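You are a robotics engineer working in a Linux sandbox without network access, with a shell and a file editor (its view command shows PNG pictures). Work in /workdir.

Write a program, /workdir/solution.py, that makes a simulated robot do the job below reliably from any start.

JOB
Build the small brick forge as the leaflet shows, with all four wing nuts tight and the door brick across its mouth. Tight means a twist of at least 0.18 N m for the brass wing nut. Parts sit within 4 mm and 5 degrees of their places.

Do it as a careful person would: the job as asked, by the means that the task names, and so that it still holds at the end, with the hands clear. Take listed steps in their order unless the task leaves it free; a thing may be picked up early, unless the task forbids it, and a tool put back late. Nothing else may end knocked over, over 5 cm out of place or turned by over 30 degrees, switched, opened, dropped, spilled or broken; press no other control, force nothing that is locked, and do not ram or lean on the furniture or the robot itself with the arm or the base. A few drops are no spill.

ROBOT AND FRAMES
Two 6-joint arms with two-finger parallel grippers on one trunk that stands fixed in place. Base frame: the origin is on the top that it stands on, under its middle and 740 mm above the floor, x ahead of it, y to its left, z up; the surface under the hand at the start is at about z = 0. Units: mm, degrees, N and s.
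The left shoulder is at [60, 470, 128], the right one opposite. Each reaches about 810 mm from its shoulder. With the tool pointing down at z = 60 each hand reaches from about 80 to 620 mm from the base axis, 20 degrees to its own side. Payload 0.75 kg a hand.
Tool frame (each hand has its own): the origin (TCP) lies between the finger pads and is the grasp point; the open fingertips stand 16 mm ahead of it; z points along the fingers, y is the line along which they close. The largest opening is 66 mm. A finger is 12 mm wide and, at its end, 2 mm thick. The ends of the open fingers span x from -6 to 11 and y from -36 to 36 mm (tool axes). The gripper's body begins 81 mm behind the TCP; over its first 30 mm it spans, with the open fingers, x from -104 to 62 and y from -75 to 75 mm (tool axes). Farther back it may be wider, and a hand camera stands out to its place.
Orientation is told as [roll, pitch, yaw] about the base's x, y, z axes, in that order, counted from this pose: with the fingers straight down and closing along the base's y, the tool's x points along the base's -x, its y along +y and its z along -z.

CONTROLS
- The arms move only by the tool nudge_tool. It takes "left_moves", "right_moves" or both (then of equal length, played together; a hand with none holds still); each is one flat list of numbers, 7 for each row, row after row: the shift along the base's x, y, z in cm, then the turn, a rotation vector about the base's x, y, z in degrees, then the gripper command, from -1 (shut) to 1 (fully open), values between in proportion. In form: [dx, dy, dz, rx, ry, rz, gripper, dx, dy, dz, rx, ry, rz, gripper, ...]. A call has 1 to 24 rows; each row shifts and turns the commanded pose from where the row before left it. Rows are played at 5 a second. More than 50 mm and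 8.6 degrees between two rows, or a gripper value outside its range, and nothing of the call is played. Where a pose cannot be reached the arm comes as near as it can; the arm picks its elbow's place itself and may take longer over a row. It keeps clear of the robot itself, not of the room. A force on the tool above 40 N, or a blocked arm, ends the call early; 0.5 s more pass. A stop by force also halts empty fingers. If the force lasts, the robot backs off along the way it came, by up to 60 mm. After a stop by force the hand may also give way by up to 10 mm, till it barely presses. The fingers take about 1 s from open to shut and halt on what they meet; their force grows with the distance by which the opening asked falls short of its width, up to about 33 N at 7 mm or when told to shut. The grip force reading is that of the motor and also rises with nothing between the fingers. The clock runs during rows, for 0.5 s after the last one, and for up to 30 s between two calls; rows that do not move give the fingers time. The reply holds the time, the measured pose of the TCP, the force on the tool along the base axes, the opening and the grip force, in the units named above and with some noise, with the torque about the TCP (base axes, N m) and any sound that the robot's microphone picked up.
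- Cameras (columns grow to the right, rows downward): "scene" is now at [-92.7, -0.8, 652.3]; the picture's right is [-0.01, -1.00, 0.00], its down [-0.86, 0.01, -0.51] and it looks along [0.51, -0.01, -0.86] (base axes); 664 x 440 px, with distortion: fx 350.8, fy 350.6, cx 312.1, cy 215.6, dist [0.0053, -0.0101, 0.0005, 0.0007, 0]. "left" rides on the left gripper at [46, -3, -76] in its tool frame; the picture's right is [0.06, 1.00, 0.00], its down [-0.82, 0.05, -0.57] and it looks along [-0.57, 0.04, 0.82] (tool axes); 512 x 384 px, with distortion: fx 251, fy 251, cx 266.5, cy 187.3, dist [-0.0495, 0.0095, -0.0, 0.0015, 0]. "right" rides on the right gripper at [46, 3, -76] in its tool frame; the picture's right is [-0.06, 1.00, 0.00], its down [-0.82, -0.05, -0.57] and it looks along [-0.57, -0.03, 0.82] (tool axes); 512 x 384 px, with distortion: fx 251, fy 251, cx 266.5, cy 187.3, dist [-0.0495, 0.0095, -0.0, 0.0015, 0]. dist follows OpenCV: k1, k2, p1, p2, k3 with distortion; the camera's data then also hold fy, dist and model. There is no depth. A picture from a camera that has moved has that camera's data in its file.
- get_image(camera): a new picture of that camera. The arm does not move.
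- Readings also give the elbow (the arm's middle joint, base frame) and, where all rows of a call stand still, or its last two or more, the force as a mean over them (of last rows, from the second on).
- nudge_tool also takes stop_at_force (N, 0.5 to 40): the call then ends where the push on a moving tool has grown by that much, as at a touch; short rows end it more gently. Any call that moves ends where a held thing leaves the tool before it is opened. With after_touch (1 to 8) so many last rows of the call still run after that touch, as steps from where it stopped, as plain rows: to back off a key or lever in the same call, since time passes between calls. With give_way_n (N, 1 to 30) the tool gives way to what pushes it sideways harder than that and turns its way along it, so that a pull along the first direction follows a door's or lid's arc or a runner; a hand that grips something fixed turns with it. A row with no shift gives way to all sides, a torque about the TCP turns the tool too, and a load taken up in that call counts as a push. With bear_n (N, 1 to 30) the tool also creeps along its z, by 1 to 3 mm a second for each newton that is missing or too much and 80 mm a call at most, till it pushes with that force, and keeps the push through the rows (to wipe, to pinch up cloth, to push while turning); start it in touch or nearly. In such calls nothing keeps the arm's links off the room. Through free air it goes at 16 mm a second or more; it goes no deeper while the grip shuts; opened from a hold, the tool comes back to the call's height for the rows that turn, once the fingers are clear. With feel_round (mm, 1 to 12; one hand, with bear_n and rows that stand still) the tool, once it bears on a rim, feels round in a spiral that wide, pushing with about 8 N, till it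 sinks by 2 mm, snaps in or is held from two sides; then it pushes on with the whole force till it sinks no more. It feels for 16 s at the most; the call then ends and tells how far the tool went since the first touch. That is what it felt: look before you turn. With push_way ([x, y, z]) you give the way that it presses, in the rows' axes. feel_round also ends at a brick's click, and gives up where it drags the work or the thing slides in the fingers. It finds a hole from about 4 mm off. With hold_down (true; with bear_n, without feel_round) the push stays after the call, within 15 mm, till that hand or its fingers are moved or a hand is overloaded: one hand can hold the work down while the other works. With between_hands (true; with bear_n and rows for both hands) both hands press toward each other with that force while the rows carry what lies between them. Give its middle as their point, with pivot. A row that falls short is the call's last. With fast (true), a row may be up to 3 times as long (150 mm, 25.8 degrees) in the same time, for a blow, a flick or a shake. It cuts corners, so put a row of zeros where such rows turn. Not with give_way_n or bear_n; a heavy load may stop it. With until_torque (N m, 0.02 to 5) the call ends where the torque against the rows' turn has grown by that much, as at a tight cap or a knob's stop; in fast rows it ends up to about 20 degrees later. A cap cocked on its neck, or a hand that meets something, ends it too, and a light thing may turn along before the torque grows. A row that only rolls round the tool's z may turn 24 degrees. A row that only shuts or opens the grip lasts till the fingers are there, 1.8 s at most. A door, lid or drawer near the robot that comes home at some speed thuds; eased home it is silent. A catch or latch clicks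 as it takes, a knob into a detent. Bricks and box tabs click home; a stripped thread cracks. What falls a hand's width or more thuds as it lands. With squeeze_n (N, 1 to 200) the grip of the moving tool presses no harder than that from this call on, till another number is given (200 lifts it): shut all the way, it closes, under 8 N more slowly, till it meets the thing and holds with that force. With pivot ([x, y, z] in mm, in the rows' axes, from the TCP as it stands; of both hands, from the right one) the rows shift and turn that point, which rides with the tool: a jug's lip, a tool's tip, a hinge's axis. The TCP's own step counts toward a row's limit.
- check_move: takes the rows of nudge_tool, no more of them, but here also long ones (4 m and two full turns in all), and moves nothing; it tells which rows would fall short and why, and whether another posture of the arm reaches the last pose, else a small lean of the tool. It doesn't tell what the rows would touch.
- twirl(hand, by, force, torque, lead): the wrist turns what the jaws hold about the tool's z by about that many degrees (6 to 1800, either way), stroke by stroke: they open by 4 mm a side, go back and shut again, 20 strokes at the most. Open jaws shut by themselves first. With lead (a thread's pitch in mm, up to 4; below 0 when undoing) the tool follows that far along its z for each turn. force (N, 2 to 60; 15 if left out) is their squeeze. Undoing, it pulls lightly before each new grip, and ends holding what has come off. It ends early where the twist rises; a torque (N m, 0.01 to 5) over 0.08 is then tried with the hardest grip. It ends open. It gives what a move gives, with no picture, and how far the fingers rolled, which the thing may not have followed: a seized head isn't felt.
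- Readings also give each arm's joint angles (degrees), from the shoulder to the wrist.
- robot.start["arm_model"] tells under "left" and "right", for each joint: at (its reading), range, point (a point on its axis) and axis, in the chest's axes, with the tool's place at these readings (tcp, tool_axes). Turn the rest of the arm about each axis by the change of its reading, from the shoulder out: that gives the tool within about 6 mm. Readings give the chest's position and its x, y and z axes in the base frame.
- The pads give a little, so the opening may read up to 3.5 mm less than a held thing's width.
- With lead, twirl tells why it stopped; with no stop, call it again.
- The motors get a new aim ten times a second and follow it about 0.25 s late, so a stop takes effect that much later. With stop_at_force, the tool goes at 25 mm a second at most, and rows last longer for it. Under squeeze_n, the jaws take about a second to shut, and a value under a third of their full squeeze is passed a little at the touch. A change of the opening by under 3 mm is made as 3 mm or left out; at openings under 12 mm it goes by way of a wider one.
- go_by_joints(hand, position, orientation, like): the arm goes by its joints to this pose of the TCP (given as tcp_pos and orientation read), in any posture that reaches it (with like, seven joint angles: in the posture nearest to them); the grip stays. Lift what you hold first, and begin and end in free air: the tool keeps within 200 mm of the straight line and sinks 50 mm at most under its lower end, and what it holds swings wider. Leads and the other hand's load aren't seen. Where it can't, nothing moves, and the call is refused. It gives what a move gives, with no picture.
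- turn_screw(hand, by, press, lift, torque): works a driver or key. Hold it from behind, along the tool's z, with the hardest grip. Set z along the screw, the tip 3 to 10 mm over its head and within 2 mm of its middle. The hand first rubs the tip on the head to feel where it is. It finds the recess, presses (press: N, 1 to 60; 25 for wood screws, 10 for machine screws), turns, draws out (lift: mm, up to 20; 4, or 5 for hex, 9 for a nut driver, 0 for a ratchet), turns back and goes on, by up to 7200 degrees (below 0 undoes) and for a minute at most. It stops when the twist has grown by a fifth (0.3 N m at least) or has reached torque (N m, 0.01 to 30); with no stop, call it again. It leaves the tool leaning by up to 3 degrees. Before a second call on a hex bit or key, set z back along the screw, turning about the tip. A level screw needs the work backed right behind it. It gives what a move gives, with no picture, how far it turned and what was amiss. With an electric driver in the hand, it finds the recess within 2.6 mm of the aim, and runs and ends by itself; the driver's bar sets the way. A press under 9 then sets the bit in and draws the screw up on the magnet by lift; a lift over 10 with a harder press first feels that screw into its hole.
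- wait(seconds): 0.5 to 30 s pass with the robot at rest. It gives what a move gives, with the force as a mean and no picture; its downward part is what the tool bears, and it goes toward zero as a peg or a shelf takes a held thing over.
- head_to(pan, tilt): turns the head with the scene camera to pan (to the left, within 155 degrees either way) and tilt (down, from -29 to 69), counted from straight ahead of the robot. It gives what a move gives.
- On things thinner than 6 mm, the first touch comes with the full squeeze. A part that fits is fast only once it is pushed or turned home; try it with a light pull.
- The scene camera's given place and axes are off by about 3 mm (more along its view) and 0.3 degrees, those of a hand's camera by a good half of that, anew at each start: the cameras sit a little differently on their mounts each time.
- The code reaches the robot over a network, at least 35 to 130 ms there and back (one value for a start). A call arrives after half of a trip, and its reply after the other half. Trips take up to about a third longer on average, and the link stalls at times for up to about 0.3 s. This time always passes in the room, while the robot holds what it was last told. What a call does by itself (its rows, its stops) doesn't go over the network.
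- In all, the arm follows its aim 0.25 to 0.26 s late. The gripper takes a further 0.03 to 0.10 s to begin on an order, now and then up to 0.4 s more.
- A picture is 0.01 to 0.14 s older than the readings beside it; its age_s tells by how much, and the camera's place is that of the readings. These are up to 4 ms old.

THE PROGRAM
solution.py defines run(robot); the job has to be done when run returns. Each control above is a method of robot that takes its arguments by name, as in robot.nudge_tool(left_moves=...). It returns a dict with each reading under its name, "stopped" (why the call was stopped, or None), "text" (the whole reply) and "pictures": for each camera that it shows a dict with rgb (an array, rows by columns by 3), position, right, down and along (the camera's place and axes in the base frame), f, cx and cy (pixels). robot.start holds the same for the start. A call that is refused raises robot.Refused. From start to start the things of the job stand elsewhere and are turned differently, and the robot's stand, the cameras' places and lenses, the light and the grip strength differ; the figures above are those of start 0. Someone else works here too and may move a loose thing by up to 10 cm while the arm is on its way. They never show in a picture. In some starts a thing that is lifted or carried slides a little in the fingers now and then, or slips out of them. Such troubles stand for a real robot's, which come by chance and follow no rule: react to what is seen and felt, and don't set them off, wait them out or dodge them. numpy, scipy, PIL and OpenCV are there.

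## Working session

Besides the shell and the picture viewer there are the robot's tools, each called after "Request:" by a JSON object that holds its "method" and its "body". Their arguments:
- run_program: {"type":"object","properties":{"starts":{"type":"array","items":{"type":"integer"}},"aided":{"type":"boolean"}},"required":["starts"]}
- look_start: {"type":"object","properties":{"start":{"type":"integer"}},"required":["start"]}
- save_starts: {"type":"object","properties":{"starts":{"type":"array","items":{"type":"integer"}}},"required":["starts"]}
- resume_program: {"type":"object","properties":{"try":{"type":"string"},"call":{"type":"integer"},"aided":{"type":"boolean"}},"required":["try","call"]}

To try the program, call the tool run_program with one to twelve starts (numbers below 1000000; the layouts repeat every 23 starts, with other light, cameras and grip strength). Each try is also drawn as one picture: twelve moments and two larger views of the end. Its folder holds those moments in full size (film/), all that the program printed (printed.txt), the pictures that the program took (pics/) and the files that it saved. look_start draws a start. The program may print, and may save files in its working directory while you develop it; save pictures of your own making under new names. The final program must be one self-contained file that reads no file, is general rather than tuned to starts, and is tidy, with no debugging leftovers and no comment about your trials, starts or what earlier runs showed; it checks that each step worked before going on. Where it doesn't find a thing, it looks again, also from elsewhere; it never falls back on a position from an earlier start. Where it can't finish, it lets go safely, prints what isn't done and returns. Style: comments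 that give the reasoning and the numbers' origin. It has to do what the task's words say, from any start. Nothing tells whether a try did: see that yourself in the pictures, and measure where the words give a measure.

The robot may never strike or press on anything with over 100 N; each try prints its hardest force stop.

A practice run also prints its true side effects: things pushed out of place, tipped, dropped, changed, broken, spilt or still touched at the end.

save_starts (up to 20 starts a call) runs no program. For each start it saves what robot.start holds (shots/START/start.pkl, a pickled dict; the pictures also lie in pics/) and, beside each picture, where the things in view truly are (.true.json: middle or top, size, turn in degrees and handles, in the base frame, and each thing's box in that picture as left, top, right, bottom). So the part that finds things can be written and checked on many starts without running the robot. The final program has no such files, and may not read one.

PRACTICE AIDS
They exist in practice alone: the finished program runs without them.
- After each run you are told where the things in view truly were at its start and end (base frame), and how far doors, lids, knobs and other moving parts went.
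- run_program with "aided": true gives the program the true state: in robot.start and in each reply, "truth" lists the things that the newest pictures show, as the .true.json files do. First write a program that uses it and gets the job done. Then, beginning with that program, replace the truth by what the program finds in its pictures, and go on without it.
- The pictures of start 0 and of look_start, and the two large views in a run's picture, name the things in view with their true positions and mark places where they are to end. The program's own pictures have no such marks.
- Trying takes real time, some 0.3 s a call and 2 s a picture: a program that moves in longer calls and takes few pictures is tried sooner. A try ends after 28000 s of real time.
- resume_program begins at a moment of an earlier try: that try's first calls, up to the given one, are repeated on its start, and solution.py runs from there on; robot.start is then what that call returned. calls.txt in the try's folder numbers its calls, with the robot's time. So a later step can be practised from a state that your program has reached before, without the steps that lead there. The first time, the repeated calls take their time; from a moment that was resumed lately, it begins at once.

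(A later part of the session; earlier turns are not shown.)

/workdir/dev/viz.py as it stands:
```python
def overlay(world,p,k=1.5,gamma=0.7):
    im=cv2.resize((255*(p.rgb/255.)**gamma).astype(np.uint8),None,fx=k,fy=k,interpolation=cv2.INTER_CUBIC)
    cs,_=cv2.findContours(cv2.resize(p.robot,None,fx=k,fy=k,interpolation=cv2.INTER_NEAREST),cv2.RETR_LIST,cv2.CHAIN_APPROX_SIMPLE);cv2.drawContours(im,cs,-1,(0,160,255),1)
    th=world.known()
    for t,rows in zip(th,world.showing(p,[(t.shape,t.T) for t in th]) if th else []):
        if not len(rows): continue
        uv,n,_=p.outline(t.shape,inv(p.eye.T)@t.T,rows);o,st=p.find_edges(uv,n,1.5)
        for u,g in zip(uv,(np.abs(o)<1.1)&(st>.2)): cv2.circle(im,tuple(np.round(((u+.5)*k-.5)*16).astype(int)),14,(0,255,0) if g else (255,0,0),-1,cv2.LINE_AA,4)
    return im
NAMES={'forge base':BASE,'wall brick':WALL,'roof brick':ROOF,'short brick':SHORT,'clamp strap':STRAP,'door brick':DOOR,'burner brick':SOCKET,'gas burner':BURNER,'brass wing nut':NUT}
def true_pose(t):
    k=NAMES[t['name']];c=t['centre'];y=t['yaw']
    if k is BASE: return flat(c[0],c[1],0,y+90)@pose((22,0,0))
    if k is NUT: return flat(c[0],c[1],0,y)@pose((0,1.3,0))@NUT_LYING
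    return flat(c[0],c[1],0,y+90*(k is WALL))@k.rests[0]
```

```bash
cd /workdir; cat src/50_world.py
```

```text
# ---------------------------------------------------------------------------
# What is where. One Kalman filter holds the poses of all things together with the errors of the
# cameras and arms, so every picture of a known thing also calibrates the arm that took it.
# ---------------------------------------------------------------------------

# The head's post, which leans back, and the feet of the two arms.
FIXTURES = Shape([cone(6, 0, (0, 20), (55, 55), 20), shifted(cone(5, 0, (10, 560), (30, 30)), turn(Y, -13), 20)]
                 + [s for y in (470, -470) for s in (cone(60, y, (0, 20), (112, 112), 20), cone(60, y, (20, 150), (80, 75), 20),
                                                     box((-160, 0), (y - 60, y + 60), (0, 90), 20))])
ARM_DRIFT, HEAD_DRIFT = spread(0.5, 0.1), spread(0.5, 0.05)
ON_TABLE = np.array([1, 1, 0.03, 0.03, 0.03, 1])  # a thing that lies on something is unsure only along it


def on_table(P):
    return (P[..., 0] > -60) & (P[..., 0] < 730) & (np.abs(P[..., 1]) < 690)


class Node:
    """A thing or a camera. Its pose is kept in the frame of what carries it: the table, the base or an arm."""

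    def __init__(self, kind=None, local=None, parent=None):
        self.kind, self.local, self.parent = kind, local, parent
        self.shape = kind and kind.shape
        self.at = None
        self.unsure = False  # has to be searched for before its edges can be followed
        self.doubts = 0  # pictures in a row that should have shown it and did not
        self.sketchy = False  # only its place is known, not how it lies
        self.built_in = False
        self.failures = 0  # tries to put it in its place that came to nothing
        self.merit = 0.0  # how well it fitted when it was found
        self.last_seen = None

    @property
    def T(self):
        return self.local if self.parent is None else self.parent.T @ self.local

    def slopes(self, size):
        """How the pose, as a twist about the origin, changes with the world's state."""
        J = np.zeros((6, size)) if self.parent is None else self.parent.slopes(size)
        J[:, self.at] = lever(self.T[:3, 3], np.eye(3) if self.parent is None else self.parent.T[:3, :3])
        return J

    def correct(self, step):
        if self.local is not None:
            self.local = twisted(self.local, step)


class World:
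    def __init__(self, robot):
        self.robot = robot
        self.random = np.random.default_rng(0)
        self.arms = [Arm(robot, side) for side in ("left", "right")]
        self.head = Node(local=np.eye(4))
        self.eyes = {"scene": Node(local=np.eye(4), parent=self.head)}
        self.eyes.update({arm.side: Node(parent=arm) for arm in self.arms})
        self.last_view = {}
        self.things = [Node(kind) for kind in KINDS for _ in range(kind.count)]
        self.base = self.things[0]
        self.rack = []  # where straps were seen on their rack, which stays behind
        self.nodes = [*self.arms, self.head, *self.eyes.values(), *self.things]
        self.size = 0
        for node in self.nodes:
            node.at = slice(self.size, self.size + getattr(node, "ERRORS", 6))
            self.size = node.at.stop
        self.P = np.zeros((self.size, self.size))
        self.reset(self.eyes["scene"], spread((3, 3, 4), 0.3))
        for arm in self.arms:
            joints = np.diag(np.square([1.5, 0.8, 0.8, 3.0, 1.5, 2.5]))
            self.reset(arm, block_diag(joints, spread(3, (0.35, 0.35, 0)), ARM_DRIFT))
            picture = Picture(robot.start["pictures"][arm.side])
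            told = inv(arm.told) @ picture.told
            mount, fit = find_mount(picture, told, arm.width, self.random)
            self.eyes[arm.side].local = mount if fit > 0.5 else told
            self.reset(self.eyes[arm.side], spread(0.4 if fit > 0.5 else 2, 0.18))

    def reset(self, node, covariance):
        self.P[node.at], self.P[:, node.at] = 0, 0
        self.P[node.at, node.at] = covariance

    def set(self, thing, T, covariance, parent=None):
        """Starts a thing afresh at a pose, which is unsure by a covariance in its parent's axes."""
        thing.parent, thing.local = parent, T if parent is None else inv(parent.T) @ T
        thing.unsure, thing.sketchy, thing.doubts = True, False, 0
        self.reset(thing, covariance)

    def set_down(self, thing, T, mm, degrees, parent=None):
        self.set(thing, T, spread(mm, degrees) * ON_TABLE ** 2, parent)

    def loosen(self, thing, covariance):
        """Allows for a thing having moved a little."""
        self.P[thing.at, thing.at] += covariance
        thing.unsure = True

    def lose(self, thing):
        if thing.local is not None:
            thing.last_seen = thing.T if thing.parent is None else None
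        thing.local, thing.parent, thing.built_in = None, None, False

    def known(self, kind=None):
        return [t for t in self.things if t.local is not None and kind in (None, t.kind)]

    def correct(self, step):
        for node in self.nodes:
            node.correct(step[node.at])

    def take(self, camera):
        """A new picture, with the robot masked out and the colours sorted."""
        picture = Picture(self.robot.get_image(camera=camera)["pictures"][camera])
        picture.eye = eye = self.eyes[camera]
        far, angle = gap(self.last_view.get(camera, np.eye(4)), picture.told)
        self.last_view[camera] = picture.told
        if camera == "scene":
            self.recall(picture)
        else:
            # What the arm's model leaves unexplained holds for about a hand's length of travel.
            arm, kept = eye.parent, math.exp(-(far + 3 * angle) / 200)
            arm.drift = arm.drift * kept
            at = slice(arm.at.stop - 6, arm.at.stop)
            self.P[at] *= kept
            self.P[:, at] *= kept
            self.P[at, at] += (1 - kept ** 2) * ARM_DRIFT
        into = inv(eye.T)
        for arm in self.arms:
            if arm is eye.parent:
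                for cloud in finger_outlines(arm.width):
                    picture.paint(picture.robot, move(inv(eye.local), cloud), 4)
                if arm.load and arm.load.kind is NUT:  # its wing tips show in front of the fingers
                    picture.paint(picture.robot, move(into @ arm.load.T, NUT.shape.corners), 7, 0)
                continue
            hull = 44 * unit(np.array(list(itertools.product((1, 0, -1), repeat=3))))
            bodies = [ball + hull for ball in arm.balls(arm.q)] + [move(arm.T, s.corners) for s in gripper(OPEN).solids]
            for corners in bodies:
                if move(into, corners)[:, 2].min() > 20:
                    picture.paint(picture.robot, move(into, corners), 3)
        grid = np.mgrid[4:picture.width:12, 4:picture.height:12].reshape(2, -1).T.astype(float)
        table = self.on_plane(picture, grid, 0)
        bare = on_table(table) & picture.clear(grid)
        picture.sort_colours(grid[bare & (picture.pick(self.covered(picture), grid) == 0)])
        return picture

    def recall(self, picture):
        """Puts the head where it was for one of its pictures."""
        self.head.local = picture.told
        self.reset(self.head, HEAD_DRIFT)

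    def on_plane(self, picture, pixels, z):
        T = picture.eye.T
        rays = picture.rays(pixels) @ T[:3, :3].T
        return T[:3, 3] + rays * ((z - T[2, 3]) / np.minimum(rays[:, 2], -1e-3))[:, None]

    def covered(self, picture):
        """A mask of the pixels that known things account for."""
        mask, into = np.zeros_like(picture.robot), inv(picture.eye.T)
        for shape, T in [(FIXTURES, np.eye(4))] + [(t.shape, t.T) for t in self.known()]:
            for solid in shape.solids:
                Q = move(into @ T, solid.corners)
                if Q[:, 2].min() > 5:
                    picture.paint(mask, Q, 1)
        return mask

    def showing(self, picture, placed):
        """For each (shape, pose), the edge points that the picture should show, thinned to about 3 px apart."""
        camera, found = picture.eye.T, []
        for shape, T in placed:
            rows = np.flatnonzero(shape.facing(move(inv(T), camera[:3, 3])))
            Q = move(inv(camera) @ T, shape.points[rows])
            pixels = picture.project(Q)
            good = picture.clear(pixels) & (Q[:, 2] > 20)
            _, firsts = np.unique(pixels[good] // 3 @ [1, 1000], return_index=True)
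            found.append(rows[good][np.sort(firsts)])
        points = np.vstack([move(T, shape.points[rows]) for (shape, T), rows in zip(placed, found)])
        hidden = np.zeros(len(points), bool)
        sight = unit(points - camera[:3, 3])
        for shape, T in [(FIXTURES, np.eye(4))] + [(t.shape, t.T) for t in self.known()] + placed[:len(placed) == 1]:
            middle = move(T, shape.middle) - camera[:3, 3]
            near = np.flatnonzero((middle @ middle - (sight @ middle) ** 2 < shape.radius ** 2) & ~hidden)
            eye, local = move(inv(T), camera[:3, 3]), move(inv(T), points[near])
            for solid in shape.solids if len(near) else ():
                hidden[near] |= solid.hides(eye, local, 0.7)
        return [rows[~h] for rows, h in zip(found, np.split(hidden, np.cumsum([len(rows) for rows in found])))]

    def support(self, picture, shape, T, rows):
        """The share of these edge points at which the picture has an edge, within a pixel or the 0.55 mm
        to which the shapes are known."""
        pixels, normals, Q = picture.outline(shape, inv(picture.eye.T) @ T, rows)
        near = np.clip(0.55 * picture.f[0] / Q[:, 2], 1.1, 2.5)
        offsets, strengths = picture.find_edges(pixels, normals, near.max() + 0.4)
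        return float(((np.abs(offsets) < near) & (strengths > 0.2)).mean())

    def score(self, picture, kind, poses, rows, blur):
        """How well a kind of thing fits the picture at each of many poses: by its edges, and a little by its colour."""
        poses = inv(picture.eye.T) @ poses
        pixels, normals, _ = picture.outline(kind.shape, poses, rows)
        eyes = -np.einsum("nji,nj->ni", poses[:, :3, :3], poses[:, :3, 3])
        shown = kind.shape.facing(eyes, rows) & picture.clear(pixels)
        edges = (picture.edge_support(pixels, normals, blur) * shown).sum(1) / (shown.sum(1) + 0.1 * len(rows))
        return edges + 0.4 * self.tint(picture, kind, poses)

    def tint(self, picture, kind, poses, alone=False):
        """The share of a thing's core that has its colour, for poses in the camera's frame.
        For a thing that lies alone, that colour counts against it where it runs on past the ends."""
        def share(colour, points):
            pixels = picture.project(move_many(poses, points))
            clear = picture.clear(pixels)
            return (picture.pick(picture.colours[colour], pixels) * clear).sum(-1) / (clear.sum(-1) + 0.5)
        best = np.max([share(*mark) for mark in [(kind.colour, kind.core), *kind.marks]], 0)
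        return best - (0.8 * share(kind.colour, kind.beyond) if alone else 0)

    def search(self, placed, centre, covariance, pixels, count):
        """The twist about a centre, drawn from a covariance, that gives the best fit for some (picture, kind, pose, rows).
        Rounds of guesses close in on it while the edges are sharpened from a blur of so many pixels."""
        root = np.linalg.cholesky(covariance + 1e-12 * np.eye(6))
        total = sum(len(rows) for *_, rows in placed)
        placed = [(*what, rows[::math.ceil(total / (70 + 20 * len(placed)))]) for *what, rows in placed]
        guesses = np.vstack([np.zeros(6), self.random.normal(size=(count, 6))])
        for blur in [b for b in (10, 6, 6, 3, 3) if b <= max(3, 0.7 * pixels)] + [1.5, 1.5]:
            moves = twisted_many(pose(centre), guesses @ root.T) @ pose(-centre)
            scores = sum(len(rows) * self.score(picture, kind, moves @ T, rows, blur) for picture, kind, T, rows in placed)
            scores = scores / sum(len(rows) for *_, rows in placed) - 0.003 * (guesses ** 2).sum(1)
            best = guesses[np.argsort(-scores)[:max(8, count // 60)]]
            jitter = self.random.multivariate_normal(np.zeros(6), 0.4 * np.cov(best.T) + 1e-4 * np.eye(6), max(60, count // 4))
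            guesses = np.vstack([best, best[self.random.integers(0, len(best), len(jitter))] + jitter])
        return root @ best[0]

    def fit(self, picture, things):
        """Corrects the state from the edges of these things. Returns the support of each that was in view."""
        eye = picture.eye
        rows = dict(zip(things, self.showing(picture, [(t.shape, t.T) for t in things]))) if things else {}
        things = sorted((t for t in things if len(rows[t]) >= 12), key=lambda t: -len(rows[t]))
        if not things:
            return {}
        total = np.zeros(self.size)
        # How unsure the best seen thing is against the camera tells whether a search has to come first.
        lead = things[0]
        centre = move(lead.T, lead.shape.points[rows[lead]].mean(0))
        J = lever(-centre) @ (lead.slopes(self.size) - eye.slopes(self.size))
        S = J @ self.P @ J.T + spread(0.01, 0.001)
        unsure = math.sqrt(np.trace(S[:3, :3]) + np.trace(S[3:, 3:]) * lead.shape.radius ** 2 / 3)
        pixels = unsure * picture.f[0] / norm(centre - eye.T[:3, 3])
        if pixels > 2.5:
            placed = [(picture, t.kind, t.T, rows[t]) for t in things[:8]]
            total = self.P @ J.T @ np.linalg.solve(S, self.search(placed, centre, S, pixels, 2500 if pixels > 8 else 600))
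            self.correct(total)
        supports = {}
        for reach in (4, 3, 2, None, 2, 1.5):
            if reach in (4, None):
                rows = dict(zip(things, self.showing(picture, [(t.shape, t.T) for t in things])))
                things = [t for t in things if len(rows[t]) >= 12]
            if reach is None:  # things that do not fit are not where they were thought to be
                supports = {t: self.support(picture, t.shape, t.T, rows[t]) for t in things}
                things = [t for t in things if supports[t] > 0.45]
            if not things:
                self.correct(-total)
                return supports
            if reach:
                H, g = self.weigh_edges(picture, things, rows, reach)
                gain = np.eye(self.size) + self.P @ H
                step = np.linalg.solve(gain, self.P @ g - total)
                self.correct(step)
                total = total + step
        self.P = np.linalg.solve(gain, self.P)
        self.P = (self.P + self.P.T) / 2
        for thing in things:
            thing.unsure = False
        return supports

    def weigh_edges(self, picture, things, rows, reach):
        """The normal equations that the edges found within reach pixels give for the state."""
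        camera, of_eye = picture.eye.T, picture.eye.slopes(self.size)
        H, g = np.zeros((self.size, self.size)), np.zeros(self.size)
        for thing in things:
            pixels, normals, Q = picture.outline(thing.shape, inv(camera) @ thing.T, rows[thing])
            offsets, strengths = picture.find_edges(pixels, normals, reach)
            weights = np.clip((strengths - 0.15) / 0.5, 0, 1) / (1 + (offsets / (0.25 * reach)) ** 2) ** 2 / 0.5 ** 2
            points = move(camera, Q)
            centre = points.mean(0)
            pull = np.einsum("ni,nij->nj", normals, picture.slopes(Q)) @ camera[:3, :3].T
            A = np.c_[pull, np.cross(points - centre, pull)]
            own = A.T @ (A * weights[:, None])
            # Shading shifts all edges of a thing alike, by about 0.25 px, however many there are.
            shift = 0.25 * Q[:, 2].mean() / picture.f[0]
            damp = np.linalg.inv(np.eye(6) + own @ spread(shift, shift / thing.shape.radius / DEG))
            J = lever(-centre) @ (thing.slopes(self.size) - of_eye)
            H += J.T @ damp @ own @ J
            g += J.T @ damp @ A.T @ (weights * offsets)
        return H, g

    def look(self, camera):
        """Takes a picture and learns from all known things in it. The picture keeps their supports."""
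        picture = self.take(camera)
        here = picture.eye.T[:3, 3]
        # The edges of a thing under 14 px in radius blur into one another; paper and wood are not measured exactly.
        things = [t for t in self.known() if t.kind not in (LEAFLET, HOLDER) and not t.sketchy
                  and t.shape.radius * picture.f[0] / norm(t.T[:3, 3] - here) > 14]
        unsure = [t for t in things if t.unsure]
        picture.supports = self.fit(picture, [t for t in things if not t.unsure])
        for thing in sorted(unsure, key=lambda t: -t.shape.radius):
            picture.supports.update(self.fit(picture, [thing]))
        for thing, support in picture.supports.items():
            if support > 0.45:
                thing.doubts = 0
            elif support < 0.3 and self.in_view(picture, thing) > 0.5:
                thing.doubts += 1
        return picture

    def in_view(self, picture, thing):
        """The share of a thing that is neither hidden nor outside the picture."""
        camera, points = picture.eye.T, move(thing.T, thing.kind.core)
        seen = picture.clear(picture.project(move(inv(camera), points)))
        for other in self.known():
            for solid in other.shape.solids if other is not thing else ():
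                seen &= ~solid.hides(move(inv(other.T), camera[:3, 3]), move(inv(other.T), points), 1)
        return seen.mean()

    def forge(self):
        """The base and all that has been built onto it."""
        return [thing for thing in self.known() if thing is self.base or thing.built_in]

    def follow_forge(self, picture, circles):
        """A forge that fits a picture poorly may have been pushed. It is sought as a whole, within each
        of some (mm, degrees) in turn, and is moved only where that fits clearly better."""
        things = [thing for thing in self.forge() if thing.kind is not NUT]

        def fitting(supports):
            return np.mean([supports[thing] for thing in things if thing in supports] or [0])
        before = fitting(picture.supports)
        for mm, degrees in circles if before < 0.6 else ():
            covariance, states = self.P.copy(), [dict(vars(node)) for node in self.nodes]
            self.set_down(self.base, self.base.T, mm, degrees)
            supports = self.fit(picture, things)
            if fitting(supports) > max(0.62, before + 0.2):
                picture.supports.update(supports)
                return
            self.P = covariance
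            for node, state in zip(self.nodes, states):
                vars(node).update(state)

    def candidates(self, picture, kind, rest, colour, core, free, near, radius):
        """Places where a thing of this kind may lie in this way, going by one of its colours, each with its merit."""
        v, u = np.nonzero((picture.colours[colour] > 0.6) & free)
        if len(u) < 3:
            return []
        middle = move(rest, core.mean(0))
        spots = self.on_plane(picture, np.c_[u, v][self.random.integers(0, len(u), min(30000, 30 * len(u)))], middle[2])
        spots = spots[(norm(spots[:, :2] - near[:2], axis=1) < radius) & on_table(spots)][:10000]
        twists = np.c_[spots - middle, np.zeros((len(spots), 2)), self.random.uniform(-math.pi, math.pi, len(spots))]
        if not len(spots):
            return []
        if kind is LEAFLET:  # it faces the robot
            twists[:, 5] /= 12
        twists[:, :2] += self.random.normal(size=(len(spots), 2)) * (0.3 * kind.shape.radius if kind is NUT else 1)
        poses = twisted_many(pose(middle), twists) @ pose(-middle) @ rest
        into = inv(picture.eye.T)
        poses = poses[np.argsort(-self.tint(picture, kind, into @ poses, True))[:2500]]
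        rows = np.sort(self.random.permutation(len(kind.shape.points))[:450 if kind is BURNER else 110])  # few of a round body's show
        size = kind.shape.radius * picture.f[0] / np.median(norm(spots - picture.eye.T[:3, 3], axis=1))
        poses = poses[np.argsort(-self.score(picture, kind, poses, rows, 6 if size > 60 else 3))]
        found = []
        while len(poses) and len(found) < 2 * kind.count + 3:
            T, centre = poses[0], move(poses[0], kind.shape.middle)
            apart = np.abs(move(poses[0], kind.shape.corners[:6]) - move_many(poses, kind.shape.corners[:6])).max((1, 2))
            poses = poses[(apart > 0.5 * kind.shape.radius) & ((kind is BASE) | (kind is NUT) | (norm(poses[:, :3, 3] - T[:3, 3], axis=1) > 20))]
            wide = spread(2 + 0.06 * kind.shape.radius, 12 if kind is NUT else 5) * np.array([1, 1, 0, 0, 0, 1])
            facing = np.flatnonzero(kind.shape.facing(move(inv(T), picture.eye.T[:3, 3])))
            twist = self.search([(picture, kind, T, facing)], centre, wide, 0.12 * size, 240)
            T = twisted(pose(centre), twist) @ pose(-centre) @ T
            found.append((self.merit(picture, kind, T, free), kind, T))
        return found

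    def merit(self, picture, kind, T, free, alone=True):
        """About 0.9 for a thing that is there and in full view, and under 0.5 for a chance fit."""
        rows = self.showing(picture, [(kind.shape, T)])[0]
        seen = inv(picture.eye.T) @ T
        bare = picture.pick(free, picture.project(move(seen, kind.core))).mean()
        if len(rows) < 12 or bare < 0.45 or not on_table(T[:3, 3]):
            return 0.0
        pixels, normals, _ = picture.outline(kind.shape, seen, rows)
        edges = (self.support(picture, kind.shape, T, rows) + (picture.edge_support(pixels, normals, 1.5) > 0.25).mean()) / 2
        return edges + 0.4 * (self.tint(picture, kind, seen, alone) - 1) + 0.3 * (bare - 1)

    def detect(self, picture, kinds, near=(300, 0), radius=800, usual=True, least=0.6):
        """Looks for the missing things of these kinds within a radius of a place, and returns those found."""
        free = (self.covered(picture) | picture.robot) == 0
        # A mark sits high up, where it may show in front of things that stand farther back.
        options = [option for kind in kinds if len(self.known(kind)) < kind.count for rest in kind.rests[:1 if usual else None]
                   for clue in [(kind.colour, kind.core, free), *((*mark, picture.robot == 0) for mark in kind.marks)]
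                   for option in self.candidates(picture, kind, rest, *clue, np.array(near), radius)]
        found = []
        for merit, kind, T in sorted(options, key=lambda option: -option[0]):
            missing = [t for t in self.things if t.kind is kind and t.local is None]
            taken = any(t.shape.distance(move(inv(t.T) @ T, kind.core)).min() < -0.5 for t in self.known())
            if merit > least and missing and not taken:
                missing[0].merit = merit
                self.set_down(missing[0], T, 3, 4)
                found.append(missing[0])
                if kind is STRAP and T[2, 3] > 10:
                    self.rack = self.rack[-1:] + [T]
        for thing in found:
            if thing.kind not in (LEAFLET, HOLDER):
                self.fit(picture, [thing])
        return found

    def dropped(self, kind, was, count):
        """Many poses, level and tilted, in which a part may have come to lie on or against the forge after a fall from was."""
        middle, tops = self.base.T[:2, 3], np.zeros((400, 400), np.float32)  # the forge's heights, on a grid of 2 mm
        for thing in self.forge():
            # Rods, nuts and the burner are too slender to carry anything.
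            for solid in thing.shape.solids[:{BASE: 3, NUT: 0, BURNER: 0}.get(thing.kind)]:
                corners = move(thing.T, solid.corners)
                outline = cv2.convexHull(np.round((corners[:, :2] - middle) / 2 + 200).astype(np.int32))
                tops = np.maximum(tops, cv2.fillConvexPoly(0 * tops, outline, corners[:, 2].max()))
        twists = self.random.normal(size=(count, 6)) * np.r_[30, 30, 0, np.array([22, 9, 25]) * DEG]
        twists[::3, 3:5] = 0
        twists[::4, [0, 1, 5]] *= 0.25  # some have dropped straight down, and others have bounced away
        twists[1::2, [0, 1, 5]] *= 2.5
        rest = kind.rests[self.random.integers(2)]
        poses = flat(*was[:2, 3], 0, yaw_of(was)) @ twisted_many(np.eye(4), twists) @ pose(-move(rest, kind.shape.middle)) @ rest
        skin = move_many(poses, kind.shape.skin[::max(1, len(kind.shape.skin) // 60)])
        cells = np.clip(np.round((skin[..., :2] - middle) / 2 + 200).astype(int), 0, 399)
        poses[:, 2, 3] += (tops[cells[..., 1], cells[..., 0]] - skin[..., 2]).max(1)
        # Some have caught on the rods, at any height.
        poses[::5, 2, 3] += self.random.random(len(poses[::5])) * np.maximum(0, ROD_TOP + 20 - poses[::5, 2, 3])
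        return poses

    def freeze(self, picture):
        """Readies a picture for find_fallen: it keeps its camera's present pose, and the edges of known things count less."""
        picture.eye, known = Node(local=picture.eye.T), [(t.shape, t.T) for t in self.known()]
        fresh = np.ones(picture.robot.shape, np.float32)
        for (shape, T), rows in zip(known, self.showing(picture, known)):
            for pixel in picture.outline(shape, inv(picture.eye.T) @ T, rows)[0]:
                cv2.circle(fresh, np.round(pixel).astype(int), 2, 0.3, -1)
        picture.edge_maps(1.5)
        picture.maps = {"sharp": [edges * fresh for edges in picture.maps["sharp"]]}
        return picture

    def find_fallen(self, pictures, thing, was):
        """Looks for a part that has fallen onto the forge. Among so many edges one picture gives
        chance fits, so it has to show in several. Returns whether it was found."""
        def ranked(poses):
            return poses[np.argsort(-sum(self.score(picture, kind, poses, rows, 6) for picture in pictures))]
        kind, best = thing.kind, (0.68, None)
        rows = np.sort(self.random.permutation(len(kind.shape.points))[:450 if kind is BURNER else 90])
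        guesses = ranked(np.vstack([ranked(self.dropped(kind, was, 2500))[:40] for _ in range(24 * len(pictures))]))
        for _ in range(24):
            T = guesses[0]
            apart = np.abs(move(T, kind.shape.corners[:8]) - move_many(guesses, kind.shape.corners[:8])).max((1, 2))
            guesses = np.vstack([guesses[apart > 12], guesses[apart <= 12]])
            for mm, pixels in ((5, 10), (2, 4)):
                centre = move(T, kind.shape.middle)
                placed = [(picture, kind, T, shown) for picture in pictures
                          for shown in self.showing(picture, [(kind.shape, T)]) if len(shown) > 20]
                if len(placed) > 1:
                    T = twisted(pose(centre), self.search(placed, centre, spread(mm, 1.3 * mm), pixels, 600)) @ pose(-centre) @ T
            if len(placed) > 1 and all(t.shape.distance(move(inv(t.T) @ T, kind.core)).min() > -3.5 for t in self.known()):
                merits = [self.merit(picture, kind, T, 1 - picture.robot, False) for picture, *_ in placed]
                best = max(best, (np.mean(sorted(merits)[-2:]), T), key=lambda pair: pair[0])
        if best[1] is not None:
            T = max((best[1] @ same for same in kind.same), key=lambda T: T[2, 1] + T[2, 2])  # the way up that its grips expect
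            self.set(thing, T, spread(2, 2), self.base)
        return best[1] is not None

    def spot_nuts(self, picture):
        """From afar a wing nut is just a speck of brass; how it lies is left to a closer look."""
        brass = (picture.colours["brass"] > 0.7) & ((self.covered(picture) | picture.robot) == 0)
        _, labels = cv2.connectedComponents(cv2.dilate(brass.astype(np.uint8), np.ones((3, 3))))
        specks = [np.argwhere((labels == i) & brass)[:, ::-1] for i in range(1, labels.max() + 1)]
        for pixels in sorted(specks, key=lambda s: -len(s)):
            spot = self.on_plane(picture, pixels.mean(0, keepdims=True), 6)[0]
            area = len(pixels) * (norm(spot - picture.eye.T[:3, 3]) / picture.f[0]) ** 2  # 150 to 400 mm2 for a whole nut
            missing = [t for t in self.things if t.kind is NUT and t.local is None]
            if (missing and 50 < area < 1200 and on_table(spot)
                    and all(norm(t.T[:2, 3] - spot[:2]) > 25 for t in self.known(NUT))):
                self.set_down(missing[0], flat(*spot[:2], 0, 0), 5, 5)
                missing[0].sketchy = True
```

```bash
cd /workdir; cat dev/fk.py; ls dev; cat dev/mk.sh; ls runs | tail -15
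```

```text
import re,sys,glob,numpy as np
rows=[]
for d in sys.argv[1:]:
    mode=None
    for l in open(d+'/notes.txt'):
        m=re.match(r'\[(\d+) \d+s\]\s*(.*)',l)
        if not m: continue
        c,t=int(m[1]),m[2]
        if t.startswith('height '): h=float(t.split()[1]);k=0
        elif t.startswith('run_down'): mode='f'
        elif t.startswith('tighten'): mode='t'
        elif t.startswith('roll') and mode=='f':
            v=re.findall(r'\[([^\]]*)\]',t);a,b=[np.array(x.split(),float) for x in v[:2]]
            rod=np.sign(a[:2])*[51,59];q=re.match(r'roll (\S+) -> (\S+)',t)
            w=re.search(r'lean (\S+) q3 (\S+) tw (\S+) w (\S+) (\S+)',t)
            foot=139+h-0.625*k
            rows.append((d[-12:],c,k,foot-139,*(a[:2]-rod),a[2]-foot,*(b[:2]-rod),b[2]-foot,float(q[2])-float(q[1]),'STOP' in t,*map(float,w.groups())));k+=1
A=np.array([r[1:] for r in rows],float)
print(len(A))
def pc(n,x): print(n,np.percentile(x,[1,10,50,90,99,100]).round(1))
for k in range(7):
    B=A[(A[:,1]==k)&(A[:,2]>3)]
    if len(B): print('k',k,len(B),'z0',np.percentile(B[:,5],[1,10,50,90,100]).round(1),'z1',np.percentile(B[:,8],[1,10,50,90,100]).round(1),'off0',np.percentile(np.hypot(B[:,3],B[:,4]),[50,90,99,100]).round(1),'off1',np.percentile(np.hypot(B[:,6],B[:,7]),[50,90,99,100]).round(1))
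B=A[A[:,2]<=3];print('low',len(B),'z0',np.percentile(B[:,5],[1,10,50,90,100]).round(1),'z1',np.percentile(B[:,8],[1,10,50,90,100]).round(1))
mv=np.hypot(A[:,6]-A[:,3],A[:,7]-A[:,4]);pc('moved',mv)
for r,m in zip(rows,mv):
    if m>5.5 or (r[11] and r[3]>2.2): print(r[0],r[1],'k',r[2],np.round(r[3:11],1),r[11],r[12:],round(m,1))
print()
np.set_printoptions(suppress=True,linewidth=200)
for r in [r for r in rows if r[2]==0 and r[3]>6][:40]: print(r[0],r[1],np.round(r[3:11],1),r[12:14])
CAP
FAULTS
ba.py
ba2.py
ba3.py
ba4.py
ba5.py
base.py
cal.py
cal2.py
cal3.py
cal4.py
cal5.py
ck.py
col.py
doorpath.py
e1.py
e2.py
ed.py
fin.py
fin2.py
fin3.py
fk.py
harness.py
hold.py
kin.py
lf.py
lf2.py
lf3.py
loadpath.py
mk.sh
mv.py
n.py
ns.py
ov.py
rel.py
replay.py
slips.py
t_b2.py
t_b3.py
t_body.py
t_burn.py
t_burner.py
t_d2.py
t_dbg.py
t_detect.py
t_door.py
t_ff.py
t_holder.py
t_ik.py
t_ik2.py
t_inhand.py
t_lean.py
t_level.py
t_n1.py
t_n2.py
t_n3.py
t_plan.py
t_probe.py
t_probe2.py
t_probe3.py
t_probe4.py
t_probe5.py
t_sag.py
t_sc.py
t_why.py
tb.py
tools.py
tr.py
viz.py
x1.py
x2.py
x3.py
x4.py
x5.py
xlib.py
#!/bin/bash
# mk.sh [LAST] [experiment]  -> development build;  mk.sh final -> clean build
cd /workdir
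python3 - "$@" <<'P'
import glob,sys
src='\n\n'.join(open(f).read().rstrip('\n')+'\n' for f in sorted(glob.glob('src/*.py')))
if sys.argv[1:2]!=['final']:
    src+=f"\nLAST={sys.argv[1] if len(sys.argv)>1 else 99}\nEXPERIMENT={('/workdir/dev/'+sys.argv[2] if len(sys.argv)>2 else None)!r}\n"+open('dev/harness.py').read()
open('solution.py','w').write(src);compile(src,'s','exec')
P
035_start153
035_start157
035_start160
036_start161
036_start168
036_start170
036_start171
036_start173
036_start175
036_start177
036_start178
036_start179
036_start180
036_start181
036_start182
```

```bash
cd /workdir; cat dev/harness.py 2>/dev/null || ls dev/*.py; python3 dev/fk.py runs/036_start1{75,77,78,79,80,81,82} | tail -40
```

```text
# ======================= development harness =======================
import pickle, os, time, traceback, glob
CAP = int(open('/workdir/dev/CAP').read())
np.set_printoptions(precision=2, suppress=True, linewidth=200)
exec(open('/workdir/dev/viz.py').read())
class Dev:
    own = 0; calls = 0; t = 0; depth = 0; job = None; frozen = None
def say(*a):
    with open('notes.txt', 'a') as f: print(f'[{Dev.calls} {Dev.t:.0f}s]' + '  ' * Dev.depth, *a, file=f)
class Spy:
    def __init__(s, robot): s.robot = robot; s.start = robot.start; s.Refused = robot.Refused
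    def __getattr__(s, name):
        def f(**k):
            Dev.own += 1
            if Dev.own > CAP: raise SystemExit
            r = getattr(s.robot, name)(**k); Dev.calls += 1; Dev.t = r.get('time_s', Dev.t); Dev.last = r
            extra = [l for l in r['text'].split('\n') if not l.startswith(('left_', 'right_', 'chest', 'head pan', 'time_s', 'taken')) and 'allow a turn' not in l and l.strip()]
            if extra or r['stopped']: say('  !!', name, r['stopped'], str(extra)[:400], [(r[k + '_contact_force'], r[k + '_joint angles'][3]) for k in ('left', 'right')] if 'limit' in str(r['stopped']) else '')
            if name == 'get_image':
                with open('pics.pkl', 'ab') as g: pickle.dump((Dev.calls, k['camera'], {a: b for a, b in r['pictures'][k['camera']].items() if a != 'rgb'}, r.get('truth'), snapshot(Dev.job) if os.path.exists('/workdir/dev/SNAP') else None), g)
            return r
        return f
def brief(a):
    if isinstance(a, Arm): return a.side
    if isinstance(a, Node): return f'{a.kind.name}@{a.T[:3,3].round(1)}/{yaw_of(a.T):.0f}' if a.local is not None else a.kind.name
    if isinstance(a, Kind): return a.name
    if isinstance(a, Stop): return f'Stop({a.arm.side} {brief(a.tool)} o{a.opening:.0f} d{a.drop})'
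    if isinstance(a, Goal): return f'Goal({brief(a.T)} {a.final})'
    if isinstance(a, np.ndarray) and a.shape == (4, 4): return f'<{a[:3,3].round(1)} y{yaw_of(a):.0f} t{tilt_of(a):.0f}>'
    if isinstance(a, Picture) or callable(a): return '.'
    if isinstance(a, (list, tuple)): return '[' + ','.join(brief(x) for x in a[:6]) + ']'
    return str(a)[:70]
def trace(cls, name):
    f = getattr(cls, name)
    def g(self, *a, **k):
        say(name, *[brief(x) for x in a]); Dev.depth += 1
        try: return f(self, *a, **k)
        except Trouble as e:
            if not hasattr(e, 'told'): e.told = 1; say('TROUBLE', e)
            raise
        finally: Dev.depth -= 1
    setattr(cls, name, g)
for c in Job.__mro__[:-1]:
  for n, f in list(vars(c).items()):
    if callable(f) and n not in ('__init__', 'look', 'missing', 'make_way', 'park', 'check_load', 'rise', 'build', 'travel', 'loose', 'seen', 'review', 'check_forge', 'fork_angles', 'view_by_either', 'advance', 'glance', 'lift_clear', 'blends_in', 'free_up', 'rescue', 'to_come'): trace(c, n)
for n in ('advance', 'check_load', 'check_forge', 'travel'):
    def quiet(f):
        def g(self, *a, **k):
            try: return f(self, *a, **k)
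            except Trouble as e:
                if not hasattr(e, 'told'): e.told = 1; say('TROUBLE', e)
                raise
        return g
    setattr(Job, n, quiet(getattr(Job, n)))
def wrap(cls, name):
    def deco(h):
        f = getattr(cls, name); setattr(cls, name, lambda self, *a, **k: h(f, self, *a, **k))
    return deco
def shot(w, p, tag=''):
    os.makedirs('ov', exist_ok=True); cv2.imwrite(f'ov/{Dev.calls:04d}{tag}.jpg', overlay(w, p)[:, :, ::-1], [1, 88])
@wrap(World, 'look')
def _(f, w, cam):
    before = {t: t.local.copy() for t in w.known()}; arm = w.eyes[cam].parent; t0 = time.process_time()
    T0 = arm.T; p = f(w, cam)
    txt = ' '.join(f'{t.kind.name[:6]}{"*" if t.parent in w.arms else ""}:{s:.2f}' + (f'({gap(before[t], t.local)[0]:.1f},{gap(before[t], t.local)[1]:.1f})' if max(gap(before[t], t.local)) > 0.5 else '') for t, s in p.supports.items())
    say('look', cam, f'corr {twist_between(T0, arm.T)[:3].round(1)} {gap(T0, arm.T)[1]:.1f}' if cam != 'scene' else '', txt, f'cpu {time.process_time() - t0:.1f}')
    shot(w, p); return p
@wrap(World, 'detect')
def _(f, w, p, kinds, *a, **k):
    t0 = time.process_time(); r = f(w, p, kinds, *a, **k)
    if r: say('found', [(brief(t), round(float(t.merit), 2)) for t in r], f'cpu {time.process_time() - t0:.1f}'); shot(w, p, 'd')
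    return r
@wrap(Arm, 'settle')
def _(f, arm, goal, slack, point=(0, 0, 0), **k):
    c = Dev.calls; m0 = arm.miss(goal, point); r = f(arm, goal, slack, point, **k)
    say('settle', (m0 / [1, 1, 1, DEG, DEG, DEG]).round(1), '->', (arm.miss(goal, point) / [1, 1, 1, DEG, DEG, DEG]).round(2), Dev.calls - c, 'calls'); return r
@wrap(Arm, 'follow')
def _(f, arm, path, pace=40, free=True):
    q0 = arm.q.copy(); f(arm, path, pace, free)
    with open('moves.pkl', 'ab') as g: pickle.dump(dict(call=Dev.calls, side=arm.side, q0=q0, path=path, aim=arm.aim, q=arm.q, free=free, pace=pace, load=arm.load and arm.load.kind.name, com=arm.load and arm.load.local[:3, 3], F=arm.reply[arm.side + '_contact_force']), g)
    if pace != 40: say('follow', len(path), pace, '' if free else 'contact', 'lag', twist_between(arm.T, arm.tool_at(path[-1]))[:3].round(1), 'at', arm.T[:3, 3].round(1), 'q3', round(arm.q[2]), 'F', arm.reply[arm.side + '_contact_force'], 'w', arm.width)
@wrap(Arm, 'set_opening')
def _(f, arm, *a, **k):
    f(arm, *a, **k); say('opening', a, arm.width, arm.reply[arm.side + '_grasp_force'])
@wrap(Arm, 'roll')
def _(f, arm, *a, **k):
    q0 = arm.q[5]; b = inv(Dev.job.world.base.T); t0 = move(b @ arm.T, TIPS); w0 = arm.width; r = f(arm, *a, **k)
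    say('roll', round(q0), '->', round(arm.q[5], 1), 'STOP' if r else '', 'tips', t0.round(1), move(b @ arm.T, TIPS).round(1), 'lean', round(180 - tilt_of(arm.T), 1), 'q3', round(arm.q[2]), 'tw', round(arm.twist, 2), 'w', w0, arm.width); return r
@wrap(Hands, 'height_of')
def _(f, job, arm, nut):
    r = f(job, arm, nut); say('height', round(r, 2), brief(nut), [(t['centre'], t['yaw']) for t in Dev.last.get('truth', []) if 'nut' in t['name'] and t['centre'][2] > 100 or 'base' in t['name']]); return r
@wrap(World, 'follow_forge')
def _(f, w, p, c):
    was = w.base.local; f(w, p, c)
    if w.base.local is not was: say('FORGE MOVED', np.round(gap(was, w.base.local), 1), [round(p.supports[t], 2) for t in w.forge() if t in p.supports])
@wrap(Planner, 'route')
def _(f, pl, *a):
    t0 = time.process_time(); r = f(pl, *a); say('route', brief(r), f'cpu {time.process_time() - t0:.1f}'); return r
@wrap(Job, 'step')
def _(f, job, number):
    checkpoint(job, number)
    if number >= LAST: raise SystemExit
    return f(job, number)
def snapshot(job):
    w = job.world; ix = lambda n: None if n is None else w.nodes.index(n)
    nodes = [{k: (('#', ix(v)) if isinstance(v, (Node, Arm)) else list(v) if k == 'grip' and v else v) for k, v in vars(n).items() if k not in ('robot', 'kind', 'shape', 'reply')} for n in w.nodes]
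    return pickle.dumps(dict(nodes=nodes, P=w.P, rack=w.rack, last_view=w.last_view, parts={k: ix(v) for k, v in job.parts.items()}, finished=job.done, calls=Dev.calls))
def restore(job, blob):
    d = pickle.loads(blob); w = job.world
    for n, s in zip(w.nodes, d['nodes']):
        for k, v in s.items(): setattr(n, k, w.nodes[v[1]] if isinstance(v, tuple) and len(v) == 2 and v[0] == '#' else Grip(*v) if k == 'grip' and v else v)
    w.P, w.rack, w.last_view = d['P'], d['rack'], d['last_view']
    job.parts = {k: w.nodes[v] for k, v in d.get('parts', d.get('done')).items()}; job.done = d.get('finished', set(job.parts)); Dev.calls = d['calls']
def checkpoint(job, number):
    r = job.robot.wait(seconds=0.5)
    os.makedirs('/workdir/tmp/ck', exist_ok=True)
    key = '_'.join(str(v) for v in [r['time_s']] + [round(x) for x in r['left_tcp_pos'] + r['right_tcp_pos']])
    pickle.dump((number, snapshot(job), r['time_s'], r['left_tcp_pos'] + r['right_tcp_pos']), open(f'/workdir/tmp/ck/{os.path.basename(os.getcwd())}_{Dev.calls}.pkl', 'wb'))
    say('CHECKPOINT step', number, 'call', Dev.calls)
def resume(robot):
    s = robot.start; best = None
    for f in glob.glob('/workdir/tmp/ck/*.pkl'):
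        number, blob, t, pos = pickle.load(open(f, 'rb'))
        d = abs(t - s['time_s']) + np.abs(np.array(pos) - (s['left_tcp_pos'] + s['right_tcp_pos'])).max()
        if best is None or d < best[0]: best = d, number, blob, f
    first = pickle.load(open('/workdir/shots/0/start.pkl', 'rb')); robot.start = dict(s, pictures=first['pictures'])
    job = Job(robot); restore(job, best[2]); say('resumed', best[0], best[3])
    for a in job.world.arms:
        a.read(s)
        if hasattr(a, 'bias'): a.forget_aim(); del a.bias
    return job, best[1]
real_run = globals().get('run')
def run(robot):
    robot = Spy(robot); t0 = time.process_time()
    try:
        if robot.start['time_s'] > 1:
            job, number = resume(robot); Dev.job = job
            if EXPERIMENT: exec(open(EXPERIMENT).read(), globals()); experiment(job)
            else:
                for n in range(number, len(STEPS)): job.step(n)
                if hasattr(job, 'finish'): job.finish()
        elif EXPERIMENT:
            Dev.job = job = Job(robot); exec(open(EXPERIMENT).read(), globals()); experiment(job)
        elif real_run:
            init = Job.__init__
            def hook(s, *a): init(s, *a); Dev.job = s
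            Job.__init__ = hook; real_run(robot)
        else:
            Dev.job = job = Job(robot); job.build()
    except SystemExit: pass
    except BaseException:
        say(traceback.format_exc()); print(traceback.format_exc()[-700:])
    w = Dev.job.world
    say('END', [(brief(t), t.built_in) for t in w.known()]); print('calls', Dev.calls, 'time', Dev.t, 'cpu', round(time.process_time() - t0), 'done', len(Dev.job.done), 'troubles', open('notes.txt').read().count('TROUBLE'), 'MB', __import__('resource').getrusage(0).ru_maxrss // 1024)
# fault injection: dev/FAULTS holds a dict {start number: {step: 'drop' | 'base'}}
Dev.step = None
Dev.faults = eval(open('/workdir/dev/FAULTS').read()).get(int(os.getcwd().split('start')[-1]), {})
@wrap(Job, 'step')
def _(f, job, number):
    Dev.step = number; return f(job, number)
@wrap(Job, 'travel')
def _(f, job, arm, T, *a):
    fault = Dev.faults.get(Dev.step)
    if arm.load and fault == 'drop':
        del Dev.faults[Dev.step]; rng = np.random.default_rng(Dev.calls)
        path = job.plan.path(arm, arm.reach(T), arm.width); far = norm(arm.tool_at(path[0])[:3, 3] - arm.T[:3, 3])
        arm.follow([arm.q + (path[0] - arm.q) * min(1, rng.uniform(0, 70) / max(far, 1))], 30)
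        was = arm.opening; say('INJECT drop', brief(arm.load)); arm.set_opening(arm.width + 10); arm.set_opening(was)
        raise Trouble('injected drop')
    if arm.load and isinstance(fault, tuple) and job.attempt and norm(T[:2, 3] - job.world.base.T[:2, 3]) < 130:
        del Dev.faults[Dev.step]; f(job, arm, pose(fault) @ T, *a)
        was = arm.opening; say('INJECT late drop', brief(arm.load)); arm.set_opening(arm.width + 10); arm.set_opening(was)
        raise Trouble('injected drop')
    if arm.load and fault == 'base':
        del Dev.faults[Dev.step]; b = job.world.base; say('INJECT base')
        M = pose((45, -40, 0)) @ about(b.T, 9); b.local = M @ b.local; T = M @ T
    return f(job, arm, T, *a)
@wrap(World, 'find_fallen')
def _(f, w, ps, thing, was):
    t0 = time.process_time(); p = ps[-1]
    r = f(w, ps, thing, was); say('FALLEN', len(ps), r, brief(thing), tilt_of(thing.T) if r else '', [(t['centre'], t['yaw'], t.get('tilt')) for t in Dev.last.get('truth', []) if t['name'].endswith(thing.kind.name) and norm(np.array(t['centre'][:2]) - w.base.T[:2, 3]) < 250], f'cpu {time.process_time() - t0:.1f}')
    try: shot(w, p, 'f')
    except Exception as e: say('shot failed', e)
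    return r
036_start178 495 k 6 [  3.   -2.3  -1.2  -2.8 -17.2 -10.1  -1.  144.9] True (8.9, 44.0, -0.04, 18.7, 17.0) 17.4
036_start179 788 k 4 [  4.6  -2.3   3.5   9.2   1.8  -0.7   8.1 218.6] False (0.7, 73.0, 0.09, 17.5, 17.3) 5.9
036_start179 896 k 3 [  5.4  -0.3   3.5   8.6   2.9 -10.2   8.8 201. ] True (0.8, 99.0, -0.01, 17.3, 17.1) 14.1
036_start180 482 k 5 [  2.4  -2.    2.8   9.    2.3  -1.1   8.1 218.4] False (0.4, 48.0, 0.04, 17.0, 17.4) 5.8
036_start180 486 k 6 [  1.8  -2.    3.4   9.    2.   -0.8   5.5 219.5] False (0.3, 48.0, 0.03, 17.8, 16.2) 5.8

036_start175 428 [ 7.7  1.1 -0.1 -3.7 -1.8 -1.7 -3.9 99.4] (0.7, 49.0)
036_start175 434 [  6.6   1.2  -0.3  -1.9  -1.7  -1.4  -2.2 216.3] (0.7, 49.0)
036_start175 583 [  7.1   0.4   0.8  -2.5   1.6  -0.3  -1.8 191.8] (9.5, 46.0)
036_start175 807 [  7.6   0.5  -0.5   3.2  -1.6  -0.4   2.4 116.5] (0.3, 75.0)
036_start175 934 [  7.7   0.6   0.3  -3.7   1.9  -2.   -3.3 103.4] (0.7, 44.0)
036_start175 940 [  7.5  -0.3  -0.1  -3.9   1.8  -2.2  -0.5 216.6] (0.5, 44.0)
036_start177 450 [  7.    1.1   0.3   0.8   1.5  -1.6   1.8 227.4] (0.4, 55.0)
036_start177 602 [  6.9   1.1   0.3   7.6   1.4  -1.4   6.3 221.5] (0.4, 85.0)
036_start177 724 [  6.8   1.5   0.5   8.4   1.8  -0.8   6.9 230.4] (0.4, 77.0)
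036_start177 869 [  7.1   0.5   0.6   9.1   1.6  -0.9   6.5 226.4] (0.5, 102.0)
036_start178 465 [  7.6  -0.6  -1.8  -4.7   2.1  -0.3  -4.  152.8] (9.2, 43.0)
036_start178 471 [  6.8   0.2  -2.   -4.2   0.4  -1.   -2.7 216.7] (9.3, 43.0)
036_start178 602 [  6.8   0.7   0.8   7.2   2.4  -0.6   5.2 192.4] (0.3, 76.0)
036_start178 748 [  7.4  -0.1  -0.2  -2.4  -1.9  -0.3  -1.9 139.5] (0.7, 59.0)
036_start178 867 [  7.3  -0.2   1.2   9.5   3.1  -0.6   7.6 224.5] (0.5, 86.0)
036_start179 557 [  7.7  -0.1   0.8  -4.5   0.9  -1.2  -1.7 176.6] (0.7, 48.0)
036_start179 674 [  7.3   1.7   0.6   5.4   2.5  -2.    5.1 232.7] (0.4, 80.0)
036_start179 772 [  7.1   0.9   0.6   7.3   3.2  -1.2   6.2 227.5] (0.4, 72.0)
036_start179 884 [  7.3   1.3   1.2   8.9   2.5  -2.1   7.1 221.2] (0.5, 99.0)
036_start180 444 [  6.8   2.    0.   -4.4   2.4  -0.2  -3.6 230.9] (0.5, 48.0)
036_start180 450 [  6.2   1.2   1.   -4.1   2.   -1.   -3.6 211.6] (0.8, 48.0)
036_start180 570 [  6.8   0.9   0.5   6.9   1.8  -1.7   6.7 225.4] (0.3, 81.0)
036_start180 709 [  6.8   0.7   0.7   1.6   2.3  -1.    1.7 221.5] (0.2, 71.0)
036_start180 825 [  7.2   1.    1.1   8.8   2.5  -1.3   6.8 229.6] (0.6, 98.0)
036_start181 507 [  7.1   1.5   0.5  -3.5   0.8  -0.5  -1.4 140.6] (3.3, 44.0)
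036_start181 632 [  7.    2.5  -0.3   3.9   1.8  -1.5   2.1 225.9] (0.3, 75.0)
036_start181 747 [  7.4  -0.8   1.5   2.1   2.3  -0.5   0.7 161.4] (0.2, 64.0)
036_start181 866 [  7.4   1.2   0.2   7.5   1.8  -1.3   6.3 229.7] (0.4, 94.0)
036_start182 446 [  7.4   0.4   1.3  -4.5   0.2  -0.3  -3.8 129.5] (1.1, 44.0)
036_start182 452 [  7.3   0.    1.5  -4.5   1.2  -1.6   0.1 216.9] (1.5, 43.0)
036_start182 566 [  7.2   0.8  -0.1   9.2   1.4  -2.5   8.3 230.4] (0.5, 75.0)
036_start182 572 [  6.2   0.4   1.3   4.6   2.1  -2.2   4.1 224.5] (0.2, 75.0)
036_start182 692 [  7.2   1.1   0.6   3.    2.5  -1.2   2.3 226.5] (0.3, 67.0)
036_start182 816 [  7.4   0.3  -0.1   8.2   0.9  -2.    7.  175.4] (0.4, 95.0)
```

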